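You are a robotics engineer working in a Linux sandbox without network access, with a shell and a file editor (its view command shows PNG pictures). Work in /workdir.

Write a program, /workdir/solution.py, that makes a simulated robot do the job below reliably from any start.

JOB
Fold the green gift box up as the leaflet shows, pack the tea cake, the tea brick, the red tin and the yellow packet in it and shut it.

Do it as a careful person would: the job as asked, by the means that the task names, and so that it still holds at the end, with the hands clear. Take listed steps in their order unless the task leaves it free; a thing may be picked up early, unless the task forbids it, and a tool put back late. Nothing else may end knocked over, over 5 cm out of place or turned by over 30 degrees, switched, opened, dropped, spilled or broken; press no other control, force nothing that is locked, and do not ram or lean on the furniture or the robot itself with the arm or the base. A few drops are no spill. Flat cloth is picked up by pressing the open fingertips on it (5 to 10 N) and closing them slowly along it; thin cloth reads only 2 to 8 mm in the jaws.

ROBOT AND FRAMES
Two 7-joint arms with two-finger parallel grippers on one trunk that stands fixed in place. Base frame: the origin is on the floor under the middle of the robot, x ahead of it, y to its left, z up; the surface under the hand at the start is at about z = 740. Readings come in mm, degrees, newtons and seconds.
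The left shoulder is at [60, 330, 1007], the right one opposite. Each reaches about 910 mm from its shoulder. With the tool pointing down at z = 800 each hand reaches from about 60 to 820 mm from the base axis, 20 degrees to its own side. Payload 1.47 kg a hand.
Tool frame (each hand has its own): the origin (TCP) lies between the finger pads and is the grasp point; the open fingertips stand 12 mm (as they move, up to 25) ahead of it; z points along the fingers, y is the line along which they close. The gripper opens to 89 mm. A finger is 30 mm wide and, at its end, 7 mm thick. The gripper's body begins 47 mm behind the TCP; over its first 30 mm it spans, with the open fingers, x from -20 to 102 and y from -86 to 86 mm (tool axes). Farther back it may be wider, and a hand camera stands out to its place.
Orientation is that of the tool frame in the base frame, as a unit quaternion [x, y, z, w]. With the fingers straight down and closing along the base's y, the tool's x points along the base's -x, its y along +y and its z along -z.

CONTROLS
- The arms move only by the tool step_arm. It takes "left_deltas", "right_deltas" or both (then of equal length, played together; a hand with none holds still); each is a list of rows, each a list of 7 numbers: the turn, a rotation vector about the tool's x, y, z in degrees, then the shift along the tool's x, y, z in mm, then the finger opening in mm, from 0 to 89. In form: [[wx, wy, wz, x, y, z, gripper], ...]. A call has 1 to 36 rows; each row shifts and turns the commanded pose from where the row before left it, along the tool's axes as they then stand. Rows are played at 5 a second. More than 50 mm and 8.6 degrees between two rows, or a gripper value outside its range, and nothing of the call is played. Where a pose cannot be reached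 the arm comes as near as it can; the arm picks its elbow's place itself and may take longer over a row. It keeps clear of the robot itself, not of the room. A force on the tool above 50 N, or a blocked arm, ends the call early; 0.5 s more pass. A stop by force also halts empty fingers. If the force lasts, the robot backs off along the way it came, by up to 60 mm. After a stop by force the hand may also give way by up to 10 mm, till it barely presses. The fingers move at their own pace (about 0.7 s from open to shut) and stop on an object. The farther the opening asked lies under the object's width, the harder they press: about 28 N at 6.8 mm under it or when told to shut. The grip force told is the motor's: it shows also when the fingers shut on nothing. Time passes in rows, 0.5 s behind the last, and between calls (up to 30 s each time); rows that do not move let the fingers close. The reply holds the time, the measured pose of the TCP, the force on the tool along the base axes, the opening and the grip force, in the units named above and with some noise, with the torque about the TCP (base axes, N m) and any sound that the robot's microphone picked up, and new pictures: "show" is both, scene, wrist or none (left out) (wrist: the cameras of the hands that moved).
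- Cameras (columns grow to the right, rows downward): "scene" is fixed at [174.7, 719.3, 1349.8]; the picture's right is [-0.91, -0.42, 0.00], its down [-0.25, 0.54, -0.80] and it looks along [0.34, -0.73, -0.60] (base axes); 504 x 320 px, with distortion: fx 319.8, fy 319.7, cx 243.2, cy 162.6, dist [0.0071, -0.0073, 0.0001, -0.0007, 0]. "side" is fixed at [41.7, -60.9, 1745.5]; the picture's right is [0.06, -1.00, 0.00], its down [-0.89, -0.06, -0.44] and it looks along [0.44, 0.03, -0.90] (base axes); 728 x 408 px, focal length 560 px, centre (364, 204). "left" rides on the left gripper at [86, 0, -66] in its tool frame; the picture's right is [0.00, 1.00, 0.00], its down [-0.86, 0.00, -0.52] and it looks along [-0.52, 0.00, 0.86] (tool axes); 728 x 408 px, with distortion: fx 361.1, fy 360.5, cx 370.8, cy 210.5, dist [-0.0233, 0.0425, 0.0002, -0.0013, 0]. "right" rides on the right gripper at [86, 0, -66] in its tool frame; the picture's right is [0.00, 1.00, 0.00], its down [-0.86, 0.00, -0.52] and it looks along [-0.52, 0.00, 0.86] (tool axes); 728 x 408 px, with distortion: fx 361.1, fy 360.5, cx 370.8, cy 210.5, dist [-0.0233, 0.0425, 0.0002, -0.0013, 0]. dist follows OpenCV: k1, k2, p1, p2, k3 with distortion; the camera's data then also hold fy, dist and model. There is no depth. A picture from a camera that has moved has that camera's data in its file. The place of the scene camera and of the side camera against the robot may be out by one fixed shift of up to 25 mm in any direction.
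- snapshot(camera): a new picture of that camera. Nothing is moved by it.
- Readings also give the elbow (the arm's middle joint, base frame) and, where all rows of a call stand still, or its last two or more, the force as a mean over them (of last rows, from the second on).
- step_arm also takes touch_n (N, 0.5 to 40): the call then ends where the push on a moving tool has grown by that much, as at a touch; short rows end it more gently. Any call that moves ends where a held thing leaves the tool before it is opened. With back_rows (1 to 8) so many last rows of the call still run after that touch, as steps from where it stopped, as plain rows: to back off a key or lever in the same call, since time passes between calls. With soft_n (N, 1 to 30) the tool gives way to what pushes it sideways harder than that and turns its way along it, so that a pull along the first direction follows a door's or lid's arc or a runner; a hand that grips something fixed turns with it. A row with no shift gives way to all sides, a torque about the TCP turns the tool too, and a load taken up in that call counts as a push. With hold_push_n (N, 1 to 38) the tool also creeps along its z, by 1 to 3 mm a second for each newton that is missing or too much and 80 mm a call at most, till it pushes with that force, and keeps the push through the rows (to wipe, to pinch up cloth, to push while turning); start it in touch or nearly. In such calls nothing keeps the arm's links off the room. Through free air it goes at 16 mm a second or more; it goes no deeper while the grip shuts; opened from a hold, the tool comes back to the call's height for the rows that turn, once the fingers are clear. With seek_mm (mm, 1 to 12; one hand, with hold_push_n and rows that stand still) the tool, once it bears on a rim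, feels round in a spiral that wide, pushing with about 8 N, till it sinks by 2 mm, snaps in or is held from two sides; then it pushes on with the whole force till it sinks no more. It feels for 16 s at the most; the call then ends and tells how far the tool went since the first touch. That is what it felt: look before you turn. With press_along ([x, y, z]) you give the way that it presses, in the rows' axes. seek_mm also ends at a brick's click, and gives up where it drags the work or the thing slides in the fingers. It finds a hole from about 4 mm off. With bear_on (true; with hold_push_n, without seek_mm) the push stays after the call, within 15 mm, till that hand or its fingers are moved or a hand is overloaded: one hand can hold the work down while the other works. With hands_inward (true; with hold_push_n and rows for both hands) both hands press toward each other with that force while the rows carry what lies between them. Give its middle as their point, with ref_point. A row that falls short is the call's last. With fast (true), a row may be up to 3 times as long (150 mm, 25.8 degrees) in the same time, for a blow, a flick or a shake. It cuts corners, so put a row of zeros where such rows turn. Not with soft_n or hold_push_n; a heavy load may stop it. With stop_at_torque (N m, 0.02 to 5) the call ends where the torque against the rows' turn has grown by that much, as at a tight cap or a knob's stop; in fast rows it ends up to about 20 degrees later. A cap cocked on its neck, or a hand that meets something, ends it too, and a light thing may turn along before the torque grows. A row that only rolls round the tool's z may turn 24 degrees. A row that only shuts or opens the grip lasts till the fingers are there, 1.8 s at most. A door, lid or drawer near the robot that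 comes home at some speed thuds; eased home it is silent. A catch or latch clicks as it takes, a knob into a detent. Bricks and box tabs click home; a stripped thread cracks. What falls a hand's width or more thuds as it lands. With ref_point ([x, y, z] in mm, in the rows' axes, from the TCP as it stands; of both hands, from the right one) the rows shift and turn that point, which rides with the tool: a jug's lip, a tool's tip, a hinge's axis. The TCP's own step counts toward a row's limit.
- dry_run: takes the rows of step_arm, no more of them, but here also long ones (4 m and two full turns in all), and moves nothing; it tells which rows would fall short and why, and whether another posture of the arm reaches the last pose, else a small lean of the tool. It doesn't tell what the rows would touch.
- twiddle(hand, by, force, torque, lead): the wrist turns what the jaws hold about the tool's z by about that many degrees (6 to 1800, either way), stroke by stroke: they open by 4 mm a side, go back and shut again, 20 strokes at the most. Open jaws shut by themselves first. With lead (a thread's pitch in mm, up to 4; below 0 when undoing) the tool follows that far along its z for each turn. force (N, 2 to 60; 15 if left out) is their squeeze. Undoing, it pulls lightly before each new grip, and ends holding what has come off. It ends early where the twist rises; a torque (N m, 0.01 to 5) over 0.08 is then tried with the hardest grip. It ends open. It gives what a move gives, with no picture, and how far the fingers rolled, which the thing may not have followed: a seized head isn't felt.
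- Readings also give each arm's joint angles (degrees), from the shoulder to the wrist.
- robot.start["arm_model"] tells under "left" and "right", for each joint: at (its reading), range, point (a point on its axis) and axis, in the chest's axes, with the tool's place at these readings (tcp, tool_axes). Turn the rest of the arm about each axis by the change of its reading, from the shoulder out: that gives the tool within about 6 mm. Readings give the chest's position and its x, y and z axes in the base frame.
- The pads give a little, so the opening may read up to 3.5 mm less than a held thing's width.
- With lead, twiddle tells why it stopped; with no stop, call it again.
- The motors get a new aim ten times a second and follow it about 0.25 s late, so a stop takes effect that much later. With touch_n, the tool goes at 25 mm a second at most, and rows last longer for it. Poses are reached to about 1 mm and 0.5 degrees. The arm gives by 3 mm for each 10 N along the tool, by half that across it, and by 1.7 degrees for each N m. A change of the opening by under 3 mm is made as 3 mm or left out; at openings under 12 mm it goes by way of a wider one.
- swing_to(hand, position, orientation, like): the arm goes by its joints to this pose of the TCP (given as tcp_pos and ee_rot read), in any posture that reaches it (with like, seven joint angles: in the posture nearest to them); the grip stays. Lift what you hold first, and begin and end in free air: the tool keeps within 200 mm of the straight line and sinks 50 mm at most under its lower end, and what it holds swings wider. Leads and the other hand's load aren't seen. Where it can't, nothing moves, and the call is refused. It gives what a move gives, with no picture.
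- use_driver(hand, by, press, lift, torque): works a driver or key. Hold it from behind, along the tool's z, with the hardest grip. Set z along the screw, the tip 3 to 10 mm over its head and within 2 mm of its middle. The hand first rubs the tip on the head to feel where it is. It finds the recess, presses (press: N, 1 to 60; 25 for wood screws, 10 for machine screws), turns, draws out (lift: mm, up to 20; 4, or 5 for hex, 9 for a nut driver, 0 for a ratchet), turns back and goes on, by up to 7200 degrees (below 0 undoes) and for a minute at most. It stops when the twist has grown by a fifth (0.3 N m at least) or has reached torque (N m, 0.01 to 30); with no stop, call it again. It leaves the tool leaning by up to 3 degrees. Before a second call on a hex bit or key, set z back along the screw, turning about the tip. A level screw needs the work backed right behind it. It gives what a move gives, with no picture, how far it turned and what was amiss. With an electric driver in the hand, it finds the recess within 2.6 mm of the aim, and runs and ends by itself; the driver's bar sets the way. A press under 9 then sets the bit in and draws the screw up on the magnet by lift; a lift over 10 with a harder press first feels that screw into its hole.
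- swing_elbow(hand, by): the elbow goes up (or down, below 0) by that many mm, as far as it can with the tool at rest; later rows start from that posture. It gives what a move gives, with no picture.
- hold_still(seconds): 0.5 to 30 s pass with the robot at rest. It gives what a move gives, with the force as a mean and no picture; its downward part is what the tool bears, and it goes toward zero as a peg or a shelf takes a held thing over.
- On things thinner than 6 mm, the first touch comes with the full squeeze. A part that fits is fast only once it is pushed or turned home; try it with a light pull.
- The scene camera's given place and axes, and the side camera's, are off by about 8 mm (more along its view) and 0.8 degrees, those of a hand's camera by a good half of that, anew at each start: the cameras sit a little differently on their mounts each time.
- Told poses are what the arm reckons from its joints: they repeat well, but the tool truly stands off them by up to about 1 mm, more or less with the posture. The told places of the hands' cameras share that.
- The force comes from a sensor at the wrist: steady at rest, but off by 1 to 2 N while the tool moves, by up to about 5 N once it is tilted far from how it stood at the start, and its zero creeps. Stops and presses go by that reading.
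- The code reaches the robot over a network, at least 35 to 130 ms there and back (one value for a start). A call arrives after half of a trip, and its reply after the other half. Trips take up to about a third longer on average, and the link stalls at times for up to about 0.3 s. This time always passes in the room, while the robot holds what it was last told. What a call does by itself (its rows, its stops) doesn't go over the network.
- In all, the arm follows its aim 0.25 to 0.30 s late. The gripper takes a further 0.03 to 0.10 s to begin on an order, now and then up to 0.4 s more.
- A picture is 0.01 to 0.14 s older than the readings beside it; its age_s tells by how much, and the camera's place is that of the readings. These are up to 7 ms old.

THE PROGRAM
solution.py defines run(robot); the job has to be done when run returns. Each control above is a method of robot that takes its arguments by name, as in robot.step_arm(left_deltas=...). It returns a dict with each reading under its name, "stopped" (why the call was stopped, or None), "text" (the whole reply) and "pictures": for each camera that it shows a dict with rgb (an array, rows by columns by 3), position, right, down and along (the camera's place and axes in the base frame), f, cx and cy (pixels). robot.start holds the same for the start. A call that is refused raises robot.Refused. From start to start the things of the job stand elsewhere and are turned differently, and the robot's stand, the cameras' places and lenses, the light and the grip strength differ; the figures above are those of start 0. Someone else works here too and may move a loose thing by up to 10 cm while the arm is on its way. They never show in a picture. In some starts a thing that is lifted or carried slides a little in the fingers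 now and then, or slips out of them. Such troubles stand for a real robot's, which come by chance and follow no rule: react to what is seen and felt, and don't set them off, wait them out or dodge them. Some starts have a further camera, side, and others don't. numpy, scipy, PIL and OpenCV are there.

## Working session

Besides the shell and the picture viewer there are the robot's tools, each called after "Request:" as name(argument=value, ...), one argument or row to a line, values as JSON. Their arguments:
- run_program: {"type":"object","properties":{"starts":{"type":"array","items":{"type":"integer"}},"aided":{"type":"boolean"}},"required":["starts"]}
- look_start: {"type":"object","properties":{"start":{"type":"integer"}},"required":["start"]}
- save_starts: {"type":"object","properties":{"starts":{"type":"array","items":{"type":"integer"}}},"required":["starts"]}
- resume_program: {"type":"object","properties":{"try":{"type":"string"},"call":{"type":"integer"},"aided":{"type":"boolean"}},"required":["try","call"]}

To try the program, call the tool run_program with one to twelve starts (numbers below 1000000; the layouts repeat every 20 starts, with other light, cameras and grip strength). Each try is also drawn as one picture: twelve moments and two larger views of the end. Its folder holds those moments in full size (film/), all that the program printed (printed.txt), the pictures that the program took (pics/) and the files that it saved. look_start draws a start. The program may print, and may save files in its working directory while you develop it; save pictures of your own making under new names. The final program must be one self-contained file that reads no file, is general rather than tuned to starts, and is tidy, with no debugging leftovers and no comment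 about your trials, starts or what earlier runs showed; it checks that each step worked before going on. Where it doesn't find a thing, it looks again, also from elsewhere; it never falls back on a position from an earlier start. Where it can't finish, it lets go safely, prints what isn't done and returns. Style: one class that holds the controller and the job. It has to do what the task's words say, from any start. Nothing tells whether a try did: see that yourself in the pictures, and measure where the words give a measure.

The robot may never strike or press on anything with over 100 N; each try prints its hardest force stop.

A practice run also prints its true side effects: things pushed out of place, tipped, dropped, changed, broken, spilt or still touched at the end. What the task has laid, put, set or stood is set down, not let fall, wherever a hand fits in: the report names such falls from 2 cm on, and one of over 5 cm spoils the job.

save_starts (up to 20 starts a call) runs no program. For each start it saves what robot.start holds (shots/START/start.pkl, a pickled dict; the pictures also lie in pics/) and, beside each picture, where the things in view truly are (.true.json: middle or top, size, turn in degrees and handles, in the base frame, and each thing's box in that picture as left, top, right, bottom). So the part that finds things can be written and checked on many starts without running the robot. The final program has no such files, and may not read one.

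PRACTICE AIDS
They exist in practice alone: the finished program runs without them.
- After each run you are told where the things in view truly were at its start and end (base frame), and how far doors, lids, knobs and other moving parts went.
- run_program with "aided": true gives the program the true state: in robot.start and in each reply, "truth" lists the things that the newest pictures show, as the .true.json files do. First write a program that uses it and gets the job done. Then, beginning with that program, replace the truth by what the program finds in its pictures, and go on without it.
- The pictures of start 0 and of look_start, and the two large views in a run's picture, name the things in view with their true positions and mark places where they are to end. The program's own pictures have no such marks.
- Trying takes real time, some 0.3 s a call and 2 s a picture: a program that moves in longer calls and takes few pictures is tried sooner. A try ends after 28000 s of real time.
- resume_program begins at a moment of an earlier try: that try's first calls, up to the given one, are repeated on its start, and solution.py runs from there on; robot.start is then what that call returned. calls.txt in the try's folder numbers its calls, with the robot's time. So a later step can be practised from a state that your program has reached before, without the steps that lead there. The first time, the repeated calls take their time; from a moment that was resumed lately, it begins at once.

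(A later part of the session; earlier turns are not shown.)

```bash
cd /workdir && ls && ls src w && cat mk.sh && cat src/00_head.py src/05_dev.py src/10_const.py
```

```text
__pycache__
mk.sh
pics
runs
shots
solution.py
src
start0
w
src:
00_head.py
05_dev.py
10_const.py
20_arm.py
30_fold.py
90_dev.py

w:
a.png
b.png
c.png
e1.py
e10.py
e11.py
e12.py
e2.py
e3.py
e4.py
e5.py
e6.py
e7.py
e8.py
e9.py
fitc.py
kin0.py
lib0.py
lib1.py
scenes.png
sides.png
vis.py
cd /workdir; cat src/[0-9]*.py "$@" > solution.py; python3 -m py_compile solution.py
"""Folds the green gift box, packs the four teas in it and shuts it.

Box frame: origin on the table under the middle of the box's floor, y toward the lid, z up.
Lengths are in mm, angles in degrees, forces in N.
"""
from collections import namedtuple
from itertools import product

import cv2
import numpy as np
from scipy.optimize import least_squares
from scipy.spatial.transform import Rotation

X, Y, Z = np.eye(3)
HANDS = ("left", "right")
OTHER = {"left": "right", "right": "left"}

# A way point: the place of the fingertips' middle, the tool's axes and the opening.
Pose = namedtuple("Pose", "tip axes gap")
# How an arm can work through way points: the first of them, their widest opening and the joint angles above and at them.
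Plan = namedtuple("Plan", "merit hand flipped start gap trail")


class Failure(Exception):
    """A step that could not be done."""


def sind(angle):
    return np.sin(np.radians(angle))


def cosd(angle):
    return np.cos(np.radians(angle))


def unit(vector):
    return np.asarray(vector, float) / np.linalg.norm(vector)


def turn(axis, angle):
    return Rotation.from_rotvec(unit(axis) * np.radians(angle)).as_matrix()


def wrap(angle, period=360):
    return (angle + period / 2) % period - period / 2


def aim(along, camera_side):
    """Tool axes with the fingers along one direction and the camera toward another."""
    z = unit(along)
    x = unit(camera_side - z * (camera_side @ z))
    return np.column_stack([x, np.cross(z, x), z])


def tip_lead(gap):
    """How far the fingertips stand ahead of the TCP at an opening."""
    return float(np.interp(gap, [0, 15, 30, 50, 70, 89], [24.1, 24.8, 24.6, 22.6, 18.6, 12.2]))


# A panel on a level crease: a point on the crease, the way it points while flat and its length.
Flap = namedtuple("Flap", "name crease out length")
import pickle, time
ARM={'left': {'at': [39.02, -17.59, -15.07, 122.69, -4.7, 74.37, -154.1], 'range': [[-175.0, 175.0], [-116.0, 118.0], [-175.0, 175.0], [-3.0, 181.0], [-175.0, 175.0], [-95.0, 178.0], [-175.0, 175.0]], 'point': [[60.0, 330.0, 0.0], [60.0, 330.0, 0.0], [-8.8, 385.8, 279.3], [37.3, 365.9, 294.6], [355.6, 218.5, 276.8], [355.6, 218.5, 276.8], [424.0, 185.4, 179.8]], 'axis': [[0.0, 0.0, -1.0], [0.6296, 0.7769, 0.0], [0.2348, -0.1903, -0.9532], [0.4154, 0.9062, -0.0786], [-0.8664, 0.4205, 0.2692], [0.4367, 0.8996, 0.0003], [-0.0003, -0.0002, 1.0]], 'slides': [False, False, False, False, False, False, False], 'tcp': [424.0, 185.4, 30.0], 'tool_axes': [[-1.0, -0.0001, -0.0003], [-0.0001,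 1.0, 0.0002], [0.0003, 0.0002, -1.0]]}, 'right': {'at': [85.84, -22.77, -51.11, 115.88, -17.88, 79.39, -139.61], 'range': [[-175.0, 175.0], [-116.0, 118.0], [-175.0, 175.0], [-3.0, 181.0], [-175.0, 175.0], [-95.0, 178.0], [-175.0, 175.0]], 'point': [[60.0, -330.0, 0.0], [60.0, -330.0, 0.0], [51.8, -443.1, 270.2], [94.7, -415.8, 282.9], [376.8, -206.9, 292.5], [376.8, -206.9, 292.5], [434.8, -157.6, 195.5]], 'axis': [[0.0, 0.0, 1.0], [-0.9974, 0.0726, 0.0], [-0.0281, -0.3861, 0.922], [-0.5741, 0.7614, 0.3013], [0.7486, 0.6371, -0.1838], [-0.6482, 0.7615, -0.0005], [0.0006, -0.0002, -1.0]], 'slides': [False, False, False, False, False, False, False], 'tcp': [434.8, -157.7, 45.7], 'tool_axes': [[-1.0, -0.0004, -0.0006], [-0.0004, 1.0, -0.0002], [0.0006, -0.0002, -1.0]]}}
np.set_printoptions(precision=1,suppress=True,linewidth=200)
def log(*a,**k): print(*a,**k)
SH={'front wall':'FW','wall top':'WT','inner wall':'IW','right front ear':'RFE','left front ear':'LFE','right back ear':'RBE','left back ear':'LBE','right side':'RS','left side':'LS','back wall':'BW','lid':'LID','lid flap':'FLAP','right lid wing':'RW','left lid wing':'LW'}
def truth(job,o,setbox=False):
    a={}
    for t in o.get('truth',[]):
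        n=t['name'].replace('green gift box ','')
        if n in SH: a[SH[n]]=t['now']
        elif n=='green gift box':
            a['box']=(*t['centre'],t['yaw'],t['tilt'])
            if setbox: job.origin,job.yaw=np.array(t['centre'][:2]),t['yaw']
        elif 'centre' in t: job.__dict__.setdefault('tr',{})[n]=t
    job.__dict__.setdefault('ang',{}).update(a); return a
def see(job,msg='',cams=('side',),setbox=False,quiet=False):
    a={}
    for c in cams: a.update(truth(job,job.robot.snapshot(camera=c),setbox))
    if not quiet: print('SEE',msg,' '.join(f'{k}={v}' for k,v in sorted(a.items()) if k=='box' or abs(v)>.9))
    return a

# Balls that cover a hand, its camera and its wrist: x, y, z in the tool frame and the radius.
HAND_BALLS = [(0, -22, -78, 35), (0, 22, -78, 35), (0, 0, -115, 44), (-40, 0, -105, 27), (95, 0, -82, 26),
              (62, 0, -118, 16), (0, 0, -155, 44), (0, 0, -195, 48), (0, 0, -245, 54)]
LEAFLET_WIDTH, LEAFLET_HEIGHT, LEAFLET_LEAN = 420.0, 265.0, 28.0


CARD = 3.0
OVERFOLD = 133.0  # A crease keeps a little over half of the angle that it was bent to.
SIDES = [Flap("RS", np.array([86.5, 0, 1.5]), X, 47.5), Flap("LS", np.array([-86.5, 0, 1.5]), -X, 47.5)]
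WINGS = [Flap("RW", np.array([82, 219, 1.5]), X, 39), Flap("LW", np.array([-82, 219, 1.5]), -X, 39)]
```

```bash
cd /workdir && cat src/20_arm.py
```

```text
class GiftBoxJob:
    """The controller of both arms and the job."""

    def __init__(self, robot):
        self.robot = robot
        self.state = robot.start
        self.table = 740.0
        self.origin, self.yaw = np.zeros(2), 0.0
        self.leaflet = None
        self.chain = {hand: self.read_chain(hand) for hand in HANDS}
        self.gap = {hand: float(np.clip(self.state[hand + "_gripper_width"], 0, 89)) for hand in HANDS}
        self.aimed = {hand: self.measured(hand) for hand in HANDS}
        self.flipped = {hand: False for hand in HANDS}
        self.zero = {hand: np.zeros(3) for hand in HANDS}
        self.headroom = 150.0

    # ---- readings and frames

    def measured(self, hand):
        return (np.array(self.state[hand + "_tcp_pos"], float),
                Rotation.from_quat(self.state[hand + "_ee_rot"]).as_matrix())

    def joints(self, hand):
        return np.array(self.state[hand + "_joint angles"], float)

    def width(self, hand):
        return self.state[hand + "_gripper_width"]

    def force(self, hand):
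        """The force on the tool along the box's axes."""
        return turn(Z, -self.yaw) @ (np.array(self.state[hand + "_ft_force"]) - self.zero[hand])

    def to_base(self, points):
        return np.asarray(points, float) @ turn(Z, self.yaw).T + [*self.origin, self.table]

    def to_box(self, points):
        return (np.asarray(points, float) - [*self.origin, self.table]) @ turn(Z, self.yaw)

    def tcp_of(self, pose, flipped):
        axes = turn(Z, self.yaw) @ pose.axes * ([-1, -1, 1] if flipped else 1)
        return self.to_base(pose.tip) - axes[:, 2] * tip_lead(pose.gap), axes, pose.gap

    def pose(self, hand, aimed=True):
        """The commanded or the measured pose of a hand in the box frame."""
        tcp, axes = self.aimed[hand] if aimed else self.measured(hand)
        tip = self.to_box(tcp + axes[:, 2] * tip_lead(self.gap[hand]))
        return Pose(tip, turn(Z, -self.yaw) @ axes * ([-1, -1, 1] if self.flipped[hand] else 1), self.gap[hand])

    # ---- arm model

    def read_chain(self, hand):
        model = self.state["arm_model"][hand] if "arm_model" in self.state else ARM[hand]
        chest, place = np.array(self.state["chest axes"]).T, np.array(self.state["chest position"])
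        axes = np.array([unit(chest @ axis) for axis in model["axis"]])
        return {"at": np.array(model["at"]), "range": np.array(model["range"]), "axes": axes,
                "cross": np.array([np.cross(np.eye(3), axis) for axis in axes]),
                "points": np.array(model["point"]) @ chest.T + place,
                "tcp": chest @ model["tcp"] + place, "tool": chest @ np.array(model["tool_axes"]).T}

    def forward(self, hand, joints):
        """For rows of joint angles: the TCP, the tool's axes and each joint's point and axis."""
        chain, count = self.chain[hand], len(joints)
        turned, shift = np.tile(np.eye(3), (count, 1, 1)), np.zeros((count, 3))
        angles = np.radians(joints - chain["at"])[:, :, None, None]
        steps = np.eye(3) + np.sin(angles) * chain["cross"] + (1 - np.cos(angles)) * (chain["cross"] @ chain["cross"])
        points, axes = np.empty((count, 7, 3)), np.empty((count, 7, 3))
        for i in range(7):
            points[:, i], axes[:, i] = turned @ chain["points"][i] + shift, turned @ chain["axes"][i]
            turned = turned @ steps[:, i]
            shift = points[:, i] - turned @ chain["points"][i]
        return turned @ chain["tcp"] + shift, turned @ chain["tool"], points, axes

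    def solve(self, hand, joints, tcp, axes, rounds=3):
        """Moves rows of joint angles the shortest way to a pose, as the robot does; also gives what is left over."""
        for _ in range(rounds):
            at, tool, points, hinges = self.forward(hand, joints)
            error = np.hstack([(tcp - at) / 300, Rotation.from_matrix(axes @ tool.transpose(0, 2, 1)).as_rotvec()])
            jacobian = np.concatenate([np.cross(hinges, at[:, None] - points) / 300, hinges], axis=2)
            step = jacobian @ np.linalg.solve(jacobian.transpose(0, 2, 1) @ jacobian + 1e-4 * np.eye(6), error[..., None])
            step = np.degrees(step[..., 0])
            joints = joints + step / np.maximum(1, np.abs(step).max(axis=1, keepdims=True) / 20)
        return joints, 300 * np.abs(error).max(axis=1)

    def follow(self, hand, joints, track):
        """The joint angles along a track (steps, candidates, 7) and each candidate's room to its limits in degrees."""
        trail, room = [joints], np.full(len(joints), 90.0)
        low, high = self.chain[hand]["range"].T
        for tcp, axes, _ in track:
            joints, miss = self.solve(hand, joints, tcp, axes)
            room = np.min([room, (joints - low).min(axis=1), (high - joints).min(axis=1), joints[:, 3] - 25,
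                           45 - np.abs(joints - trail[-1]).max(axis=1), np.where(miss < 3, 90, -miss)], axis=0)
            trail.append(joints)
        return np.array(trail[1:]), room

    def give(self, hand, force):
        """How far beyond a thing the hand has to aim to push it with this force (box frame)."""
        tcp, _, points, hinges = self.forward(hand, self.joints(hand)[None])
        levers = np.cross(hinges[0, :4], tcp[0] - points[0, :4]) @ turn(Z, self.yaw)
        return (0.21 * np.eye(3) + 1.08e-6 * levers.T @ levers) @ force

    def spheres(self, hand, joints, gap):
        """Balls that cover the hand and the arm, for rows of joint angles: their middles and radii."""
        tcp, tool, points, _ = self.forward(hand, joints)
        balls = np.array(HAND_BALLS + [ball for side in (-1, 1) for ball in (
            (0, side * (gap / 2 + 3), 5, 17), (0, side * (gap / 2 + 8), -22, 18), (0, side * (40 + gap / 3), -46 - gap / 5, 17))])
        on_hand = tcp[:, None] + balls[:, :3] @ tool.transpose(0, 2, 1)
        share = np.linspace(0, 1, 7)[:, None]
        forearm = points[:, None, 5] + share * (points[:, None, 3] - points[:, None, 5])
        upper = points[:, None, 3] + share[1:6] * (points[:, None, 1] - points[:, None, 3])
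        return np.concatenate([on_hand, forearm, upper], axis=1), np.r_[balls[:, 3], 56, 60, [66] * 10]

    def clearance(self, hand, joints, gap):
        """For rows of joint angles: the least distance to the leaflet and of the hand's body to the table."""
        middles, radii = self.spheres(hand, joints, gap)
        above = (middles[:, :, 2] - radii - self.table)[:, radii > 20]
        return min((self.from_leaflet(middles) - radii).min(), above.min() + 10)

    def apart(self, hand, joints, gap, other_joints=None, other_gap=None):
        """The least distance between the arms over rows of joint angles; the other arm stays put if none are given."""
        other = OTHER[hand]
        if other_joints is None:
            other_joints, other_gap = self.joints(other)[None], self.gap[other]
        (ours, radii), (theirs, their_radii) = self.spheres(hand, joints, gap), self.spheres(other, other_joints, other_gap)
        return (np.linalg.norm(ours[:, :, None] - theirs[:, None], axis=3) - radii[:, None] - their_radii).min()

    def from_leaflet(self, points):
        """Distance of points (base frame) from the leaflet and its stand."""
        if self.leaflet is None:
            return np.full(points.shape[:-1], 1e3)
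        foot, heading = self.leaflet
        local = (points - [*foot, self.table]) @ turn(Z, heading)
        outside = np.stack([local[..., 2] * sind(LEAFLET_LEAN) - local[..., 0] * cosd(LEAFLET_LEAN),
                            np.abs(local[..., 1]) - LEAFLET_WIDTH / 2, local[..., 2] - LEAFLET_HEIGHT], axis=-1)
        return np.linalg.norm(np.maximum(outside, 0), axis=-1) + np.minimum(outside.max(axis=-1), 0)

    # ---- motion

    @staticmethod
    def row_count(start, goal, step, swing):
        angle = np.degrees(Rotation.from_matrix(start[1].T @ goal[1]).magnitude())
        return int(max(np.linalg.norm(goal[0] - start[0]) / step, angle / swing)) + 1

    @staticmethod
    def between(start, goal, count):
        spin = Rotation.from_matrix(start[1].T @ goal[1]).as_rotvec()
        return [(start[0] + share * (goal[0] - start[0]), start[1] @ Rotation.from_rotvec(share * spin).as_matrix(), goal[2])
                for share in np.arange(1, count + 1) / count]

    def track(self, start, goals, step=45.0, swing=8.0):
        """Cuts straight moves between TCP poses into rows of at most so many mm and degrees."""
        return [row for a, b in zip([start, *goals], goals) for row in self.between(a, b, self.row_count(a, b, step, swing))]

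    def present(self, hand):
        return (*self.aimed[hand], self.gap[hand])

    def play(self, tracks, **options):
        """Plays equally long tracks of TCP poses for one hand or both; tells whether they ran to their end."""
        for first in range(0, max(map(len, tracks.values())), 36):
            deltas = {}
            for hand, track in tracks.items():
                rows = deltas[hand + "_deltas"] = []
                for tcp, axes, gap in track[first:first + 36]:
                    last_tcp, last_axes = self.aimed[hand]
                    spin = Rotation.from_matrix(last_axes.T @ axes).as_rotvec(degrees=True)
                    self.aimed[hand], self.gap[hand] = (tcp, axes), float(np.clip(gap, 0, 89))
                    rows.append([*map(float, spin), *map(float, last_axes.T @ (tcp - last_tcp)), self.gap[hand]])
            self.state = self.robot.step_arm(**deltas, **options)
            cut = bool(self.state["stopped"]) or "out of reach" in self.state["text"]
            if cut:
                self.aimed.update({hand: self.measured(hand) for hand in tracks})
                if "touch_n" not in options: log("CUT", [l[-110:] for l in self.state["text"].split("\n") if "out of reach" in l], self.state["stopped"]) #D
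                return False
        return True

    def move_both(self, ways, step=45.0, swing=8.0, **options):
        """Moves hands together through their way points in the box frame; tells whether they got to the last."""
        goals = {hand: [self.present(hand)] + [self.tcp_of(pose, self.flipped[hand]) for pose in way] for hand, way in ways.items()}
        counts = np.max([[self.row_count(a, b, step, swing) for a, b in zip(poses, poses[1:])] for poses in goals.values()], axis=0)
        return self.play({hand: [row for a, b, count in zip(poses, poses[1:], counts) for row in self.between(a, b, count)]
                          for hand, poses in goals.items()}, **options)

    def move(self, hand, way, **options):
        return self.move_both({hand: way}, **options)

    def shift(self, hand, by, gap=None, **options):
        now = self.pose(hand)
        return self.move(hand, [Pose(now.tip + by, now.axes, now.gap if gap is None else gap)], **options)

    def rest(self, hand, rows=2):
        self.move(hand, [self.pose(hand)] * rows)

    # ---- getting from place to place

    def raised(self, pose):
        return (np.array([*pose[0][:2], max(pose[0][2], self.table + self.headroom)]), *pose[1:])

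    def journeys(self, start, goal):
        """Tracks between two TCP poses that roll either way round."""
        def split(axes):
            lean = Rotation.align_vectors(axes[:, 2], -Z)[0]
            level = lean.inv().apply(axes[:, 0])
            return lean.as_rotvec(), np.degrees(np.arctan2(level[1], level[0]))

        (lean_a, roll_a), (lean_b, roll_b) = split(start[1]), split(goal[1])
        short = wrap(roll_b - roll_a)
        for roll in (short, short - np.copysign(360, short)):
            count = int(max(np.linalg.norm(goal[0] - start[0]) / 45, (abs(roll) + np.degrees(np.linalg.norm(lean_b - lean_a))) / 8)) + 1
            yield [(start[0] + share * (goal[0] - start[0]),
                    Rotation.from_rotvec(lean_a + share * (lean_b - lean_a)).as_matrix() @ turn(Z, roll_a + share * roll) @ aim(-Z, X),
                    start[2]) for share in np.arange(1, count + 1) / count]

    def postures(self, hand, tcp, axes):
        """Joint angles that reach a pose, with the elbow from upright to well out."""
        reach = tcp - self.chain[hand]["points"][0]
        bearing = np.degrees(np.arctan2(reach[1], reach[0])) * (1 if hand == "right" else -1)
        seeds = np.array([[bearing + out, lift, -out, 120, wrist, 60, 0]
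                          for out, lift, wrist in ((0, 5, 0), (65, -20, -20), (75, -50, -50))], float)
        _, tool, _, hinges = self.forward(hand, seeds)
        seeds[:, 6] = np.degrees(np.arctan2((np.cross(tool[:, :, 0], axes[:, 0]) * hinges[:, 6]).sum(axis=1), tool[:, :, 0] @ axes[:, 0]))
        joints, miss = self.solve(hand, seeds, tcp, axes, 20)
        joints[:, 6] = wrap(joints[:, 6])
        return joints[miss < 3]

    def plans(self, hand, way, flips=(False, True)):
        """The postures in which an arm can work through way points, best first."""
        found, gap = [], max(pose.gap for pose in way)
        for flipped in flips:
            goals = [self.tcp_of(pose, flipped) for pose in way]
            goals.insert(0, self.raised(goals[0]))
            seeds = self.postures(hand, *goals[0][:2])
            if len(seeds):
                trails, room = self.follow(hand, seeds, self.track(goals[0], goals))
                marks = np.cumsum([self.row_count(a, b, 45, 8) for a, b in zip([goals[0], *goals], goals)]) - 1
                for i, joints in enumerate(seeds):
                    merit = min(room[i], self.clearance(hand, trails[:, i], gap), 25) - np.abs(joints - self.joints(hand)).max() / 80
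                    found.append(Plan(merit, hand, flipped, way[0], gap, trails[marks, i]))
        return sorted(found, key=lambda plan: -plan.merit)

    def best_plan(self, ways, hands=HANDS, flips=(False, True), handicap=0):
        """The best plan for any of these hands and ways, and which way it is for; later ways may bear a handicap."""
        found = [(plan, index) for index, way in enumerate(ways) for hand in hands for plan in self.plans(hand, way, flips)[:1]]
        plan, index = max(found, key=lambda entry: entry[0].merit - handicap * entry[1], default=(None, 0))
        if plan is None or plan.merit < -6:
            raise Failure("no arm reaches the place for the next step")
        log("plan", plan.hand, "%.0f" % plan.merit, plan.flipped, index) #D
        return plan, index

    def best_pair(self, first_ways, second_way):
        """The best plans for one hand to take any of the first ways while the other takes the second."""
        found = []
        for hand in HANDS:
            seconds = self.plans(OTHER[hand], second_way)[:4]
            for way in first_ways:
                for first, second in product(self.plans(hand, way)[:4], seconds):
                    trail = first.trail if len(first.trail) == len(second.trail) else first.trail[-1:]
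                    apart = self.apart(hand, trail, first.gap, second.trail, second.gap)
                    found.append((min(first.merit, second.merit, apart - 5) + (first.merit + second.merit + min(apart, 80)) / 20, first, second))
        merit, first, second = max(found, key=lambda entry: entry[0], default=(-99, None, None))
        log("pair %.0f" % merit, first and (first.hand, round(first.merit), round(second.merit))) #D
        if merit < -6:
            raise Failure("the arms don't reach the places for the next step together")
        return first, second

    def approach(self, way, hands=HANDS, flips=(False, True)):
        """Brings the best placed of these hands to the first way point, in a posture that suits them all."""
        return self.travel(self.best_plan([way], hands, flips)[0])

    def travel(self, plan, alone=True):
        """Goes over the top to where a plan begins; a hand that works alone sends the other out of its way."""
        hand = plan.hand
        top = self.raised(self.tcp_of(plan.start, plan.flipped))
        rise = self.track(self.present(hand), [self.raised(self.present(hand))])
        ranked = []
        for across in self.journeys(rise[-1], top):
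            trails, room = self.follow(hand, self.joints(hand)[None], rise + across)
            merit = min(room[0], self.clearance(hand, trails[:, 0], plan.gap), 10) - np.abs(trails[-1, 0] - plan.trail[0]).max() / 4
            ranked.append((merit, rise + across, trails[:, 0]))
        merit, track, trail = max(ranked, key=lambda entry: entry[0])
        if alone and self.apart(hand, np.vstack([trail, plan.trail]), max(plan.gap, self.gap[hand])) < 25:
            self.park(OTHER[hand], plan)
        if merit > 2 and self.apart(hand, trail, self.gap[hand]) > 10:
            self.play({hand: track})
        else:
            stage = self.staging_place(hand), *top[1:]
            self.park(hand)
            back, _ = self.follow(hand, plan.trail[:1], self.track(top, [stage]))
            self.swing(hand, *stage[:2], back[-1, 0])
            self.play({hand: self.track(self.present(hand), [(*top[:2], self.gap[hand])])})
        self.flipped[hand] = plan.flipped
        if not self.move(hand, [plan.start] * 4):
            raise Failure(f"the {hand} hand was stopped on its way")
        log("arrived", hand, self.measured(hand)[0] - self.aimed[hand][0]) if np.linalg.norm(self.measured(hand)[0] - self.aimed[hand][0]) > 1.5 else 0 #D
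        self.zero[hand], self.aimed[hand] = np.array(self.state[hand + "_ft_force"]), self.measured(hand)
        return hand

    def swing(self, hand, tcp, axes, joints):
        try:
            self.state = self.robot.swing_to(hand=hand, position=tcp.tolist(), like=joints.tolist(),
                                             orientation=Rotation.from_matrix(axes).as_quat().tolist())
        except self.robot.Refused as refusal:
            log("swing refused", str(refusal)[:150]) #D
            self.play({hand: self.track(self.present(hand), [(tcp, axes, self.gap[hand])])})
        self.aimed[hand] = self.measured(hand)

    def staging_place(self, hand):
        return np.array([410, 400 if hand == "left" else -400, self.table + self.headroom + 60])

    def park(self, hand, plan=None):
        """Takes a hand out of the way to its own side, farther out if the other hand's plan needs it."""
        start = self.present(hand)
        for outward in (0, 100, 200):
            place = self.staging_place(hand) + outward * np.array([-0.4, 1 if hand == "left" else -1, 0])
            track = self.track(start, [self.raised(start), (place, *start[1:])])
            trails, _ = self.follow(hand, self.joints(hand)[None], track)
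            if plan is None or self.apart(hand, trails[-1], start[2], plan.trail, plan.gap) > 30:
                break
        self.play({hand: track})
```

```bash
cd /workdir && cat src/30_fold.py src/90_dev.py w/e12.py; cat w/vis.py
```

```text
    # ---- folding

    @staticmethod
    def at_edge(flap, angle, lean, gap, below=0.0, offset=0.0):
        """An open hand whose outer finger meets a flap's edge with its pad, so far above the fingertip."""
        radial, normal = cosd(angle) * flap.out + sind(angle) * Z, cosd(angle) * Z - sind(angle) * flap.out
        along, across = sind(lean) * flap.out - cosd(lean) * Z, cosd(lean) * flap.out + sind(lean) * Z
        edge = flap.crease + flap.length * radial - (1.5 if below else 0.7) * normal
        return Pose(edge + below * along - across * gap / 2 + offset, aim(along, np.cross(flap.out, Z)), gap)

    def on_edge(self, hand, flap, angle, lean, gap, below, inward, upward):
        """The same, pushing toward the crease and round it with these forces."""
        force = upward * (cosd(angle) * Z - sind(angle) * flap.out) - inward * (cosd(angle) * flap.out + sind(angle) * Z)
        return self.at_edge(flap, angle, lean, gap, below, self.give(hand, force) + 0.1 * (force @ flap.out) * flap.out)

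    def squeeze_up(self, flaps):
        """Raises two opposite flaps from the table by pushing their edges toward each other."""
        gap = flaps[0].length + 8
        flat = -6
        first = ((0, -np.degrees(3.6 / gap), gap, 0, 18, -2), (8, 3, gap, 0, 21, 2), (16, 2, gap + 4, 0, 24, 4),
                 (25, -3, gap + 4, 0, 21, 4), (35, -8, gap + 4, 0, 19, 4), (45, -13, gap + 4, 0, 18, 4))
        second = ((15, -6, gap, 10, 3, 0), (25, -8, gap, 10, 7, 2), (35, -10, 40, 10, 8, 4), (50, -12, 32, 10, 6, 4),
                  (65, -12, 24, 10, 5, 3), (78, -12, 24, 10, 4, 3))
        outlines = [[self.at_edge(flap, 0, flat, gap, 0, 15 * flap.out + 50 * Z)] + [self.at_edge(flap, *step[:4]) for step in first + second[:3]]
                    for flap in flaps]
        plans = self.best_pair(outlines[:1], outlines[1])
        work = {self.travel(plans[0]): flaps[0], self.travel(plans[1], alone=False): flaps[1]}
        names = [f.name for f in flaps] #D
        self.move_both({hand: [self.at_edge(flap, 0, flat, gap, 0, 7 * flap.out + lift * Z) for lift in (4, 4, -1.5, -1.5)]
                        for hand, flap in work.items()})
        self.move_both({hand: [self.at_edge(flap, 0, flat, gap, 0, -1.5 * Z), self.on_edge(hand, flap, 0, flat, gap, 0, 16, -5)] for hand, flap in work.items()}, step=4)
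        self.move_both({hand: [self.on_edge(hand, flap, *step) for step in first] for hand, flap in work.items()}, step=4, swing=4)
        self.rep('first', work, names) #D
        self.move_both({hand: [self.on_edge(hand, flap, 30, -8, gap + 4, 0, 3, 0), self.at_edge(flap, 20, -6, gap + 4, 0, 12 * flap.out),
                               self.at_edge(flap, 15, -6, gap, 10, 10 * flap.out)] for hand, flap in work.items()}, step=8)
        self.move_both({hand: [self.on_edge(hand, flap, *step) for step in second] for hand, flap in work.items()}, step=6, swing=4)
        self.rep('second', work, names) #D
        self.move_both({hand: [self.at_edge(flap, 55, -8, 32, 10), *(self.at_edge(flap, 30, -6, 40, 10, 12 * flap.out + lift * Z) for lift in (0, 50))] for hand, flap in work.items()}, step=12)

    @staticmethod
    def around(flap, angle, slant, spare=0.0, depth=17.0):
        """A slanted hand with a flap's edge so deep between its fingers, which have so much room to spare."""
        along, across = -cosd(slant) * flap.out - sind(slant) * Z, cosd(slant) * Z - sind(slant) * flap.out
        edge = flap.crease + flap.length * (cosd(angle) * flap.out + sind(angle) * Z)
        depth *= cosd(slant - angle) ** 0.5
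        width = depth * np.tan(np.radians(slant - angle))
        gap = abs(width) + CARD + spare if spare or slant != angle else 0
        return Pose(edge + depth * along + width / 2 * across, aim(along, np.cross(flap.out, Z)), gap)

    def crease(self, flap, now, seconds):
        """Takes a raised flap by its faces, bends it well past the upright and lets it back to where it will stay."""
        def way(slant):
            return [self.around(flap, now, slant, 24, -25)._replace(tip=self.around(flap, now, slant, 24).tip + 45 * Z, gap=50),
                    self.around(flap, now, slant, 24), *(self.around(flap, angle, slant) for angle in np.linspace(now, slant, 5)),
                    *(self.around(flap, angle, angle) for angle in np.linspace(slant, OVERFOLD, 8))]

        ways = [way(slant) for slant in (max(now, 65), max(now, 78), max(now, 90))]
        plan, index = self.best_plan(ways, handicap=4)
        hand = self.travel(plan)
        self.move(hand, ways[index][1:8], step=15)
        self.rep('pinch', [hand], [flap.name]) #D
        self.move(hand, ways[index][7:], swing=6)
        self.rep('over', [hand], [flap.name]) #D
        self.state = self.robot.hold_still(seconds=seconds)
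        back = [self.around(flap, angle, angle) for angle in np.linspace(OVERFOLD, 80, 7)]
        self.move(hand, back + [back[-1]._replace(gap=30), Pose(back[-1].tip + 45 * Z, back[-1].axes, 30)], step=20, swing=6)
        self.rep('open', [hand], [flap.name]) #D

    def hold_down(self, spot, away, force, way):
        """One hand presses the card to the table at a spot while the other goes to where a way begins."""
        poses = [[Pose(spot + 35 * Z, aim(-Z, turn(Z, roll) @ away), 0), Pose(spot, aim(-Z, turn(Z, roll) @ away), 0)] for roll in (0, 60, -60)]
        holder, worker = self.best_pair(poses, way)
        hand = self.travel(holder)
        self.move(hand, [holder.start._replace(tip=spot + lift) for lift in (6 * Z, 3 * Z, self.give(hand, -force * Z))], step=8)
        return self.travel(worker, alone=False)

    def let_go(self, hand):
        now = self.pose(hand, aimed=False)
        self.move(hand, [now, now._replace(tip=now.tip + 70 * Z)], step=25)

    def fold_ear(self, side, end, wall):
        """Turns an ear in about its upright crease; side and end are signs along x and y, wall is the side's angle."""
        def pose(angle, gap, wall=86, rise=0):
            up, inward = cosd(wall) * side * X + sind(wall) * Z, cosd(wall) * Z - sind(wall) * side * X
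            along = cosd(angle) * end * Y + sind(angle) * inward
            return Pose(np.array([side * 86.5, end * 78.2, 1.5]) + (28 + rise) * up + 38 * along, aim(-up, along), gap)

        wall = np.clip(wall, 60, 90)
        take = [pose(0, 36, wall, 45), pose(0, 36, wall), pose(0, 0, wall), pose(0, 0)]
        arc = [pose(angle, 0) for angle in np.linspace(0, OVERFOLD, 10)]
        hand = self.hold_down(np.array([0, 150 if end < 0 else -125, CARD]), -end * Y, 12, take + arc)
        name = 'RL'[side < 0] + 'BF'[end < 0] + 'E' #D
        self.move(hand, take[1:] + arc, step=20)
        self.rep('over', [hand], [name, name[0] + 'S']) #D
        self.state = self.robot.hold_still(seconds=8)
        self.move(hand, [pose(angle, 0) for angle in (120, 105, 90)] + [pose(78, 0, wall), pose(78, 24, wall), pose(78, 24, wall, 45)], step=20)
        self.let_go(OTHER[hand])
        self.rep('open', [hand], [name, name[0] + 'S']) #D

    def rep(self, m, hands, names): #D
        a = see(self, quiet=True) #D
        print(m, *[f"{h[0]} {self.pose(h, False).tip} F{self.force(h)} g{self.width(h)}" for h in hands], *[f"{n}={self.ang.get(n)}" for n in names], a.get('box')) #D

def run(robot):
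    b=GiftBoxJob(robot); truth(b,robot.start,True)
    b.squeeze_up(SIDES)
    for f,o in zip(SIDES,(10,30)):
        see(b,setbox=True,quiet=True); b.crease(f,b.ang[f.name],o)
    for end in (-1,1):
        for side in (1,-1):
            see(b,setbox=True,quiet=True); b.fold_ear(side,end,b.ang['RL'[side<0]+'S'])
    b.park('left'); b.park('right'); see(b)
import cv2,numpy as np,pickle,json
def project(p,P):
    P=np.asarray(P,float); d=P-p['position']
    x=d@p['right']; y=d@p['down']; z=d@p['along']
    zz=np.maximum(z,1e-3)
    x=x/zz; y=y/zz
    if 'dist' in p:
        k1,k2,p1,p2,k3=p['dist']; r=np.minimum(x*x+y*y,4); s=1+k1*r+k2*r*r+k3*r**3
        x,y=x*s+2*p1*x*y+p2*(r+2*x*x),y*s+p1*(r+2*y*y)+2*p2*x*y
    return np.stack([p['cx']+p['f']*x,p['cy']+p.get('fy',p['f'])*y],-1)
def load(path):
    p=json.load(open(path.replace('.png','.json')))
    for k in('position','right','down','along'): p[k]=np.array(p[k])
    p['rgb']=cv2.imread(path)[:,:,::-1].copy(); return p
def rect(p,c,yaw,xr,yr,s,z=743):
    a=np.radians(yaw); ex=np.array([np.cos(a),np.sin(a),0]); ey=np.array([-np.sin(a),np.cos(a),0])
    X,Y=np.meshgrid(np.arange(xr[0],xr[1],1/s),np.arange(yr[0],yr[1],1/s),indexing='ij')
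    P=np.array([c[0],c[1],z])+X[...,None]*ex+Y[...,None]*ey
    uv=project(p,P).astype(np.float32)
    return cv2.remap(p['rgb'],uv[...,0],uv[...,1],cv2.INTER_CUBIC)
```

View /workdir/start0/pics/000_side.png

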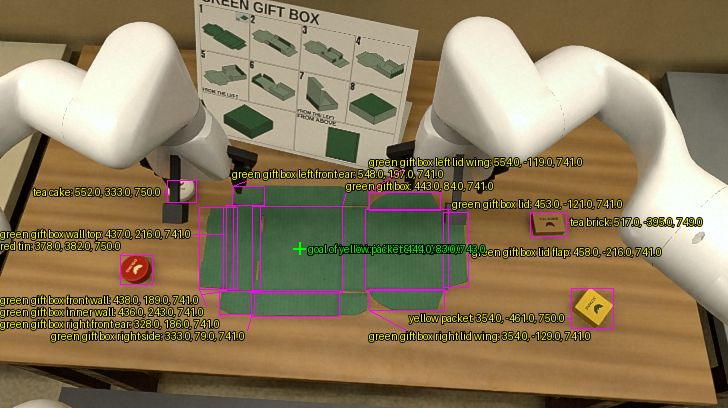

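View /workdir/start0/pics/000_scene.png

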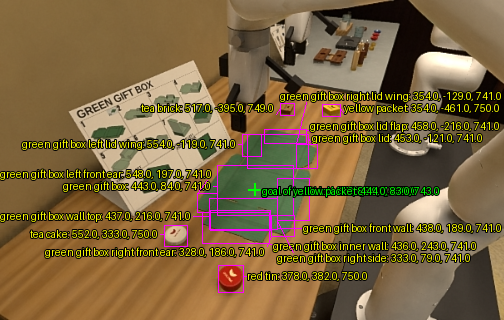

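```bash
cd /workdir && ls runs | tail -20; ls runs/027*; cat shots/0/pics/*side.true.json 2>/dev/null | head -c 5000 || ls shots/0
```

```text
010_start0
011_start0
012_start0
013_start0
014_start0
015_start0
016_start0
017_start0
018_start0
019_start0
020_start0
021_start0
022_start0
023_start0
024_start0
025_start0
026_start0
026_start13
026_start3
027_start0
calls.txt
film
film.png
pics
printed.txt
solution.py
{"time_s": 0.0, "things": [{"name": "green gift box", "centre": [443.0, 84.0, 741.0], "size": [173.0, 163.0, 3.0], "yaw": -177.0, "tilt": 0, "foot_top_z": [740.0, 743.0], "box": [252, 206, 342, 292]}, {"name": "tea cake", "centre": [552.0, 333.0, 750.0], "size": [56.0, 56.0, 20.0], "yaw": -88.0, "tilt": 0, "foot_top_z": [740.0, 760.0], "box": [167, 180, 196, 202]}, {"name": "green gift box inside", "top": [444.0, 83.0, 743.0], "size": [146.0, 126.0], "yaw": -177.0}, {"name": "tea brick", "centre": [517.0, -395.0, 749.0], "size": [58.0, 42.0, 19.0], "yaw": 95.0, "tilt": 0, "foot_top_z": [740.0, 759.0], "box": [530, 212, 566, 236]}, {"name": "red tin", "centre": [378.0, 382.0, 750.0], "size": [53.0, 53.0, 21.0], "yaw": 154.0, "tilt": 0, "foot_top_z": [740.0, 761.0], "box": [120, 255, 152, 284]}, {"name": "yellow packet", "centre": [354.0, -461.0, 750.0], "size": [50.0, 50.0, 21.0], "yaw": 141.0, "tilt": 0, "foot_top_z": [740.0, 761.0], "box": [571, 288, 613, 328]}, {"name": "green gift box front wall", "centre": [438.0, 189.0, 741.0], "moves": "turns", "axis": [1.0, 0.05, 0.0], "pivot": [440.0, 166.0, 741.0], "now": -0.0, "shut_open": [90.0, 0.0], "box": [226, 205, 260, 291]}, {"name": "green gift box wall top", "centre": [437.0, 216.0, 741.0], "moves": "turns", "axis": [1.0, 0.05, 0.0], "pivot": [437.0, 213.0, 741.0], "now": -0.0, "shut_open": [90.0, 0.0], "box":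 [223, 207, 237, 289]}, {"name": "green gift box inner wall", "centre": [436.0, 243.0, 741.0], "handles": [[435.0, 258.0, 741.0]], "moves": "turns", "axis": [1.0, 0.05, 0.0], "pivot": [437.0, 220.0, 741.0], "now": 0.0, "shut_open": [90.0, 0.0], "box": [199, 207, 233, 289]}, {"name": "green gift box right front ear", "centre": [328.0, 186.0, 741.0], "handles": [[332.0, 209.0, 741.0]], "moves": "turns", "axis": [1.0, 0.05, 0.0], "pivot": [329.0, 157.0, 741.0], "now": -0.0, "shut_open": [90.0, 0.0], "box": [219, 291, 254, 314]}, {"name": "green gift box lid", "centre": [453.0, -121.0, 741.0], "moves": "turns", "axis": [-1.0, -0.05, 0.0], "pivot": [450.0, -44.0, 741.0], "now": 0.0, "shut_open": [90.0, 0.0], "box": [365, 209, 448, 290]}, {"name": "green gift box lid flap", "centre": [458.0, -216.0, 741.0], "handles": [[459.0, -228.0, 741.0]], "moves": "turns", "axis": [-1.0, -0.05, 0.0], "pivot": [457.0, -197.0, 741.0], "now": 0.0, "shut_open": [90.0, 0.0], "box": [443, 212, 468, 287]}, {"name": "green gift box left front ear", "centre": [548.0, 197.0, 741.0], "handles": [[538.0, 219.0, 741.0]], "moves": "turns", "axis": [1.0, 0.05, 0.0], "pivot": [550.0, 168.0, 741.0], "now": -0.0, "shut_open": [90.0, 0.0], "box": [232, 186, 264, 205]}, {"name": "green gift box right lid wing", "centre": [354.0, -129.0, 741.0], "handles": [[341.0, -140.0, 741.0]], "moves": "turns", "axis": [-0.05, 1.0, 0.0], "pivot": [372.0, -125.0, 741.0], "now": 0.0, "shut_open": [90.0, 0.0], "box": [369, 289, 444, 310]}, {"name": "green gift box right side", "centre": [333.0, 79.0, 741.0], "moves": "turns", "axis": [-0.05, 1.0, 0.0], "pivot": [357.0, 80.0, 741.0], "now": 0.0, "shut_open": [90.0, 0.0], "box": [251, 290, 339, 316]}, {"name": "green gift box left lid wing", "centre": [554.0, -119.0, 741.0],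 "handles": [[567.0, -129.0, 741.0]], "moves": "turns", "axis": [0.05, -1.0, 0.0], "pivot": [535.0, -117.0, 741.0], "now": 0.0, "shut_open": [90.0, 0.0], "box": [369, 192, 440, 210]}]}
```

```bash
cd /workdir && cat runs/027_start0/printed.txt | cut -c1-260; cat runs/027_start0/calls.txt | cut -c1-200 | tail -50
```

```text
pair 21 ('right', 24, 16)
arrived right [1.7 0.8 0.3]
arrived left [-2.  -1.1  0.4]
first r [88.1  1.4 40.1] F[12.4  1.   6.6] g62.4 l [-88.5  -0.3  39.1] F[-13.1  -0.7   7.2] g62.4 RS=46.0 LS=43.1 (443.0, 84.0, 741.0, -177.0, 0)
second r [84.   0.3 38.7] F[ 4.  -0.8 -0.1] g24.4 l [-83.   -1.3  38.7] F[-4.5  0.4 -0.2] g24.4 RS=78.6 LS=76.8 (442.0, 84.0, 744.0, -177.0, 0)
plan right 24 False 0
arrived right [-0.1 -0.8 -2. ]
pinch r [97.7 -0.4 31.3] F[-0.1  0.6  3.6] g4.0 RS=57.4 (453.0, 84.0, 741.0, -177.0, 0)
CUT ['ar as the arm can: row 14 (row 14: joint 1 at its end (1 is at the shoulder); short by 5.0 mm and 5.0 degrees)'] None
over r [68.3 -1.8 31.9] F[ 0.5 -0.8  7.4] g3.2 RS=122.7 (442.0, 85.0, 741.0, -177.0, 0)
CUT [' far as the arm can: row 1 (row 1: joint 1 at its end (1 is at the shoulder); short by 6.0 mm and 5.0 degrees)'] None
open r [68.2 -1.3 31.2] F[-0.8 -0.9  6.5] g2.8 RS=123.6 (442.0, 85.0, 741.0, -177.0, 0)
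plan left 24 False 0
CUT ['far as the arm can: row 2 (row 2: joint 1 at its end (1 is at the shoulder); short by 22.0 mm and 0.0 degrees)'] None
CUT ['ached as far as the arm can: row 5 (row 5: the arm would meet the other arm; short by 18.0 mm and 0.0 degrees)'] None
CUT ['ached as far as the arm can: row 1 (row 1: the arm would meet the other arm; short by 43.0 mm and 0.0 degrees)'] None
Traceback (most recent call last):
  File "solution.py", line 520, in run
    see(b,setbox=True,quiet=True); b.crease(f,b.ang[f.name],o)
                                   ~~~~~~~~^^^^^^^^^^^^^^^^^^^
  File "solution.py", line 471, in crease
    hand = self.travel(plan)
  File "solution.py", line 385, in travel
    raise Failure(f"the {hand} hand was stopped on its way")
<run_path>.Failure: the left hand was stopped on its way
1 2.8 s step_arm
2 4.9 s step_arm
3 7.7 s swing_to
4 11.3 s step_arm
5 13.8 s step_arm
6 14.9 s step_arm
7 18.0 s swing_to
8 20.4 s step_arm
9 22.0 s step_arm
10 23.7 s step_arm
11 25.5 s step_arm
12 29.0 s step_arm
13 29.1 s snapshot
14 31.4 s step_arm
15 34.6 s step_arm
16 34.7 s snapshot
17 37.4 s step_arm
18 37.4 s snapshot
19 41.1 s step_arm
20 44.5 s step_arm
21 45.7 s swing_to
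22 49.5 s step_arm
23 51.2 s step_arm
24 54.2 s step_arm
25 54.3 s snapshot
26 57.7 s step_arm
27 57.8 s snapshot
28 68.4 s hold_still
29 69.3 s step_arm
30 69.3 s snapshot
31 69.4 s snapshot
32 71.5 s step_arm
33 72.5 s step_arm
34 74.6 s swing_to
35 76.4 s step_arm
36 77.8 s step_arm
```

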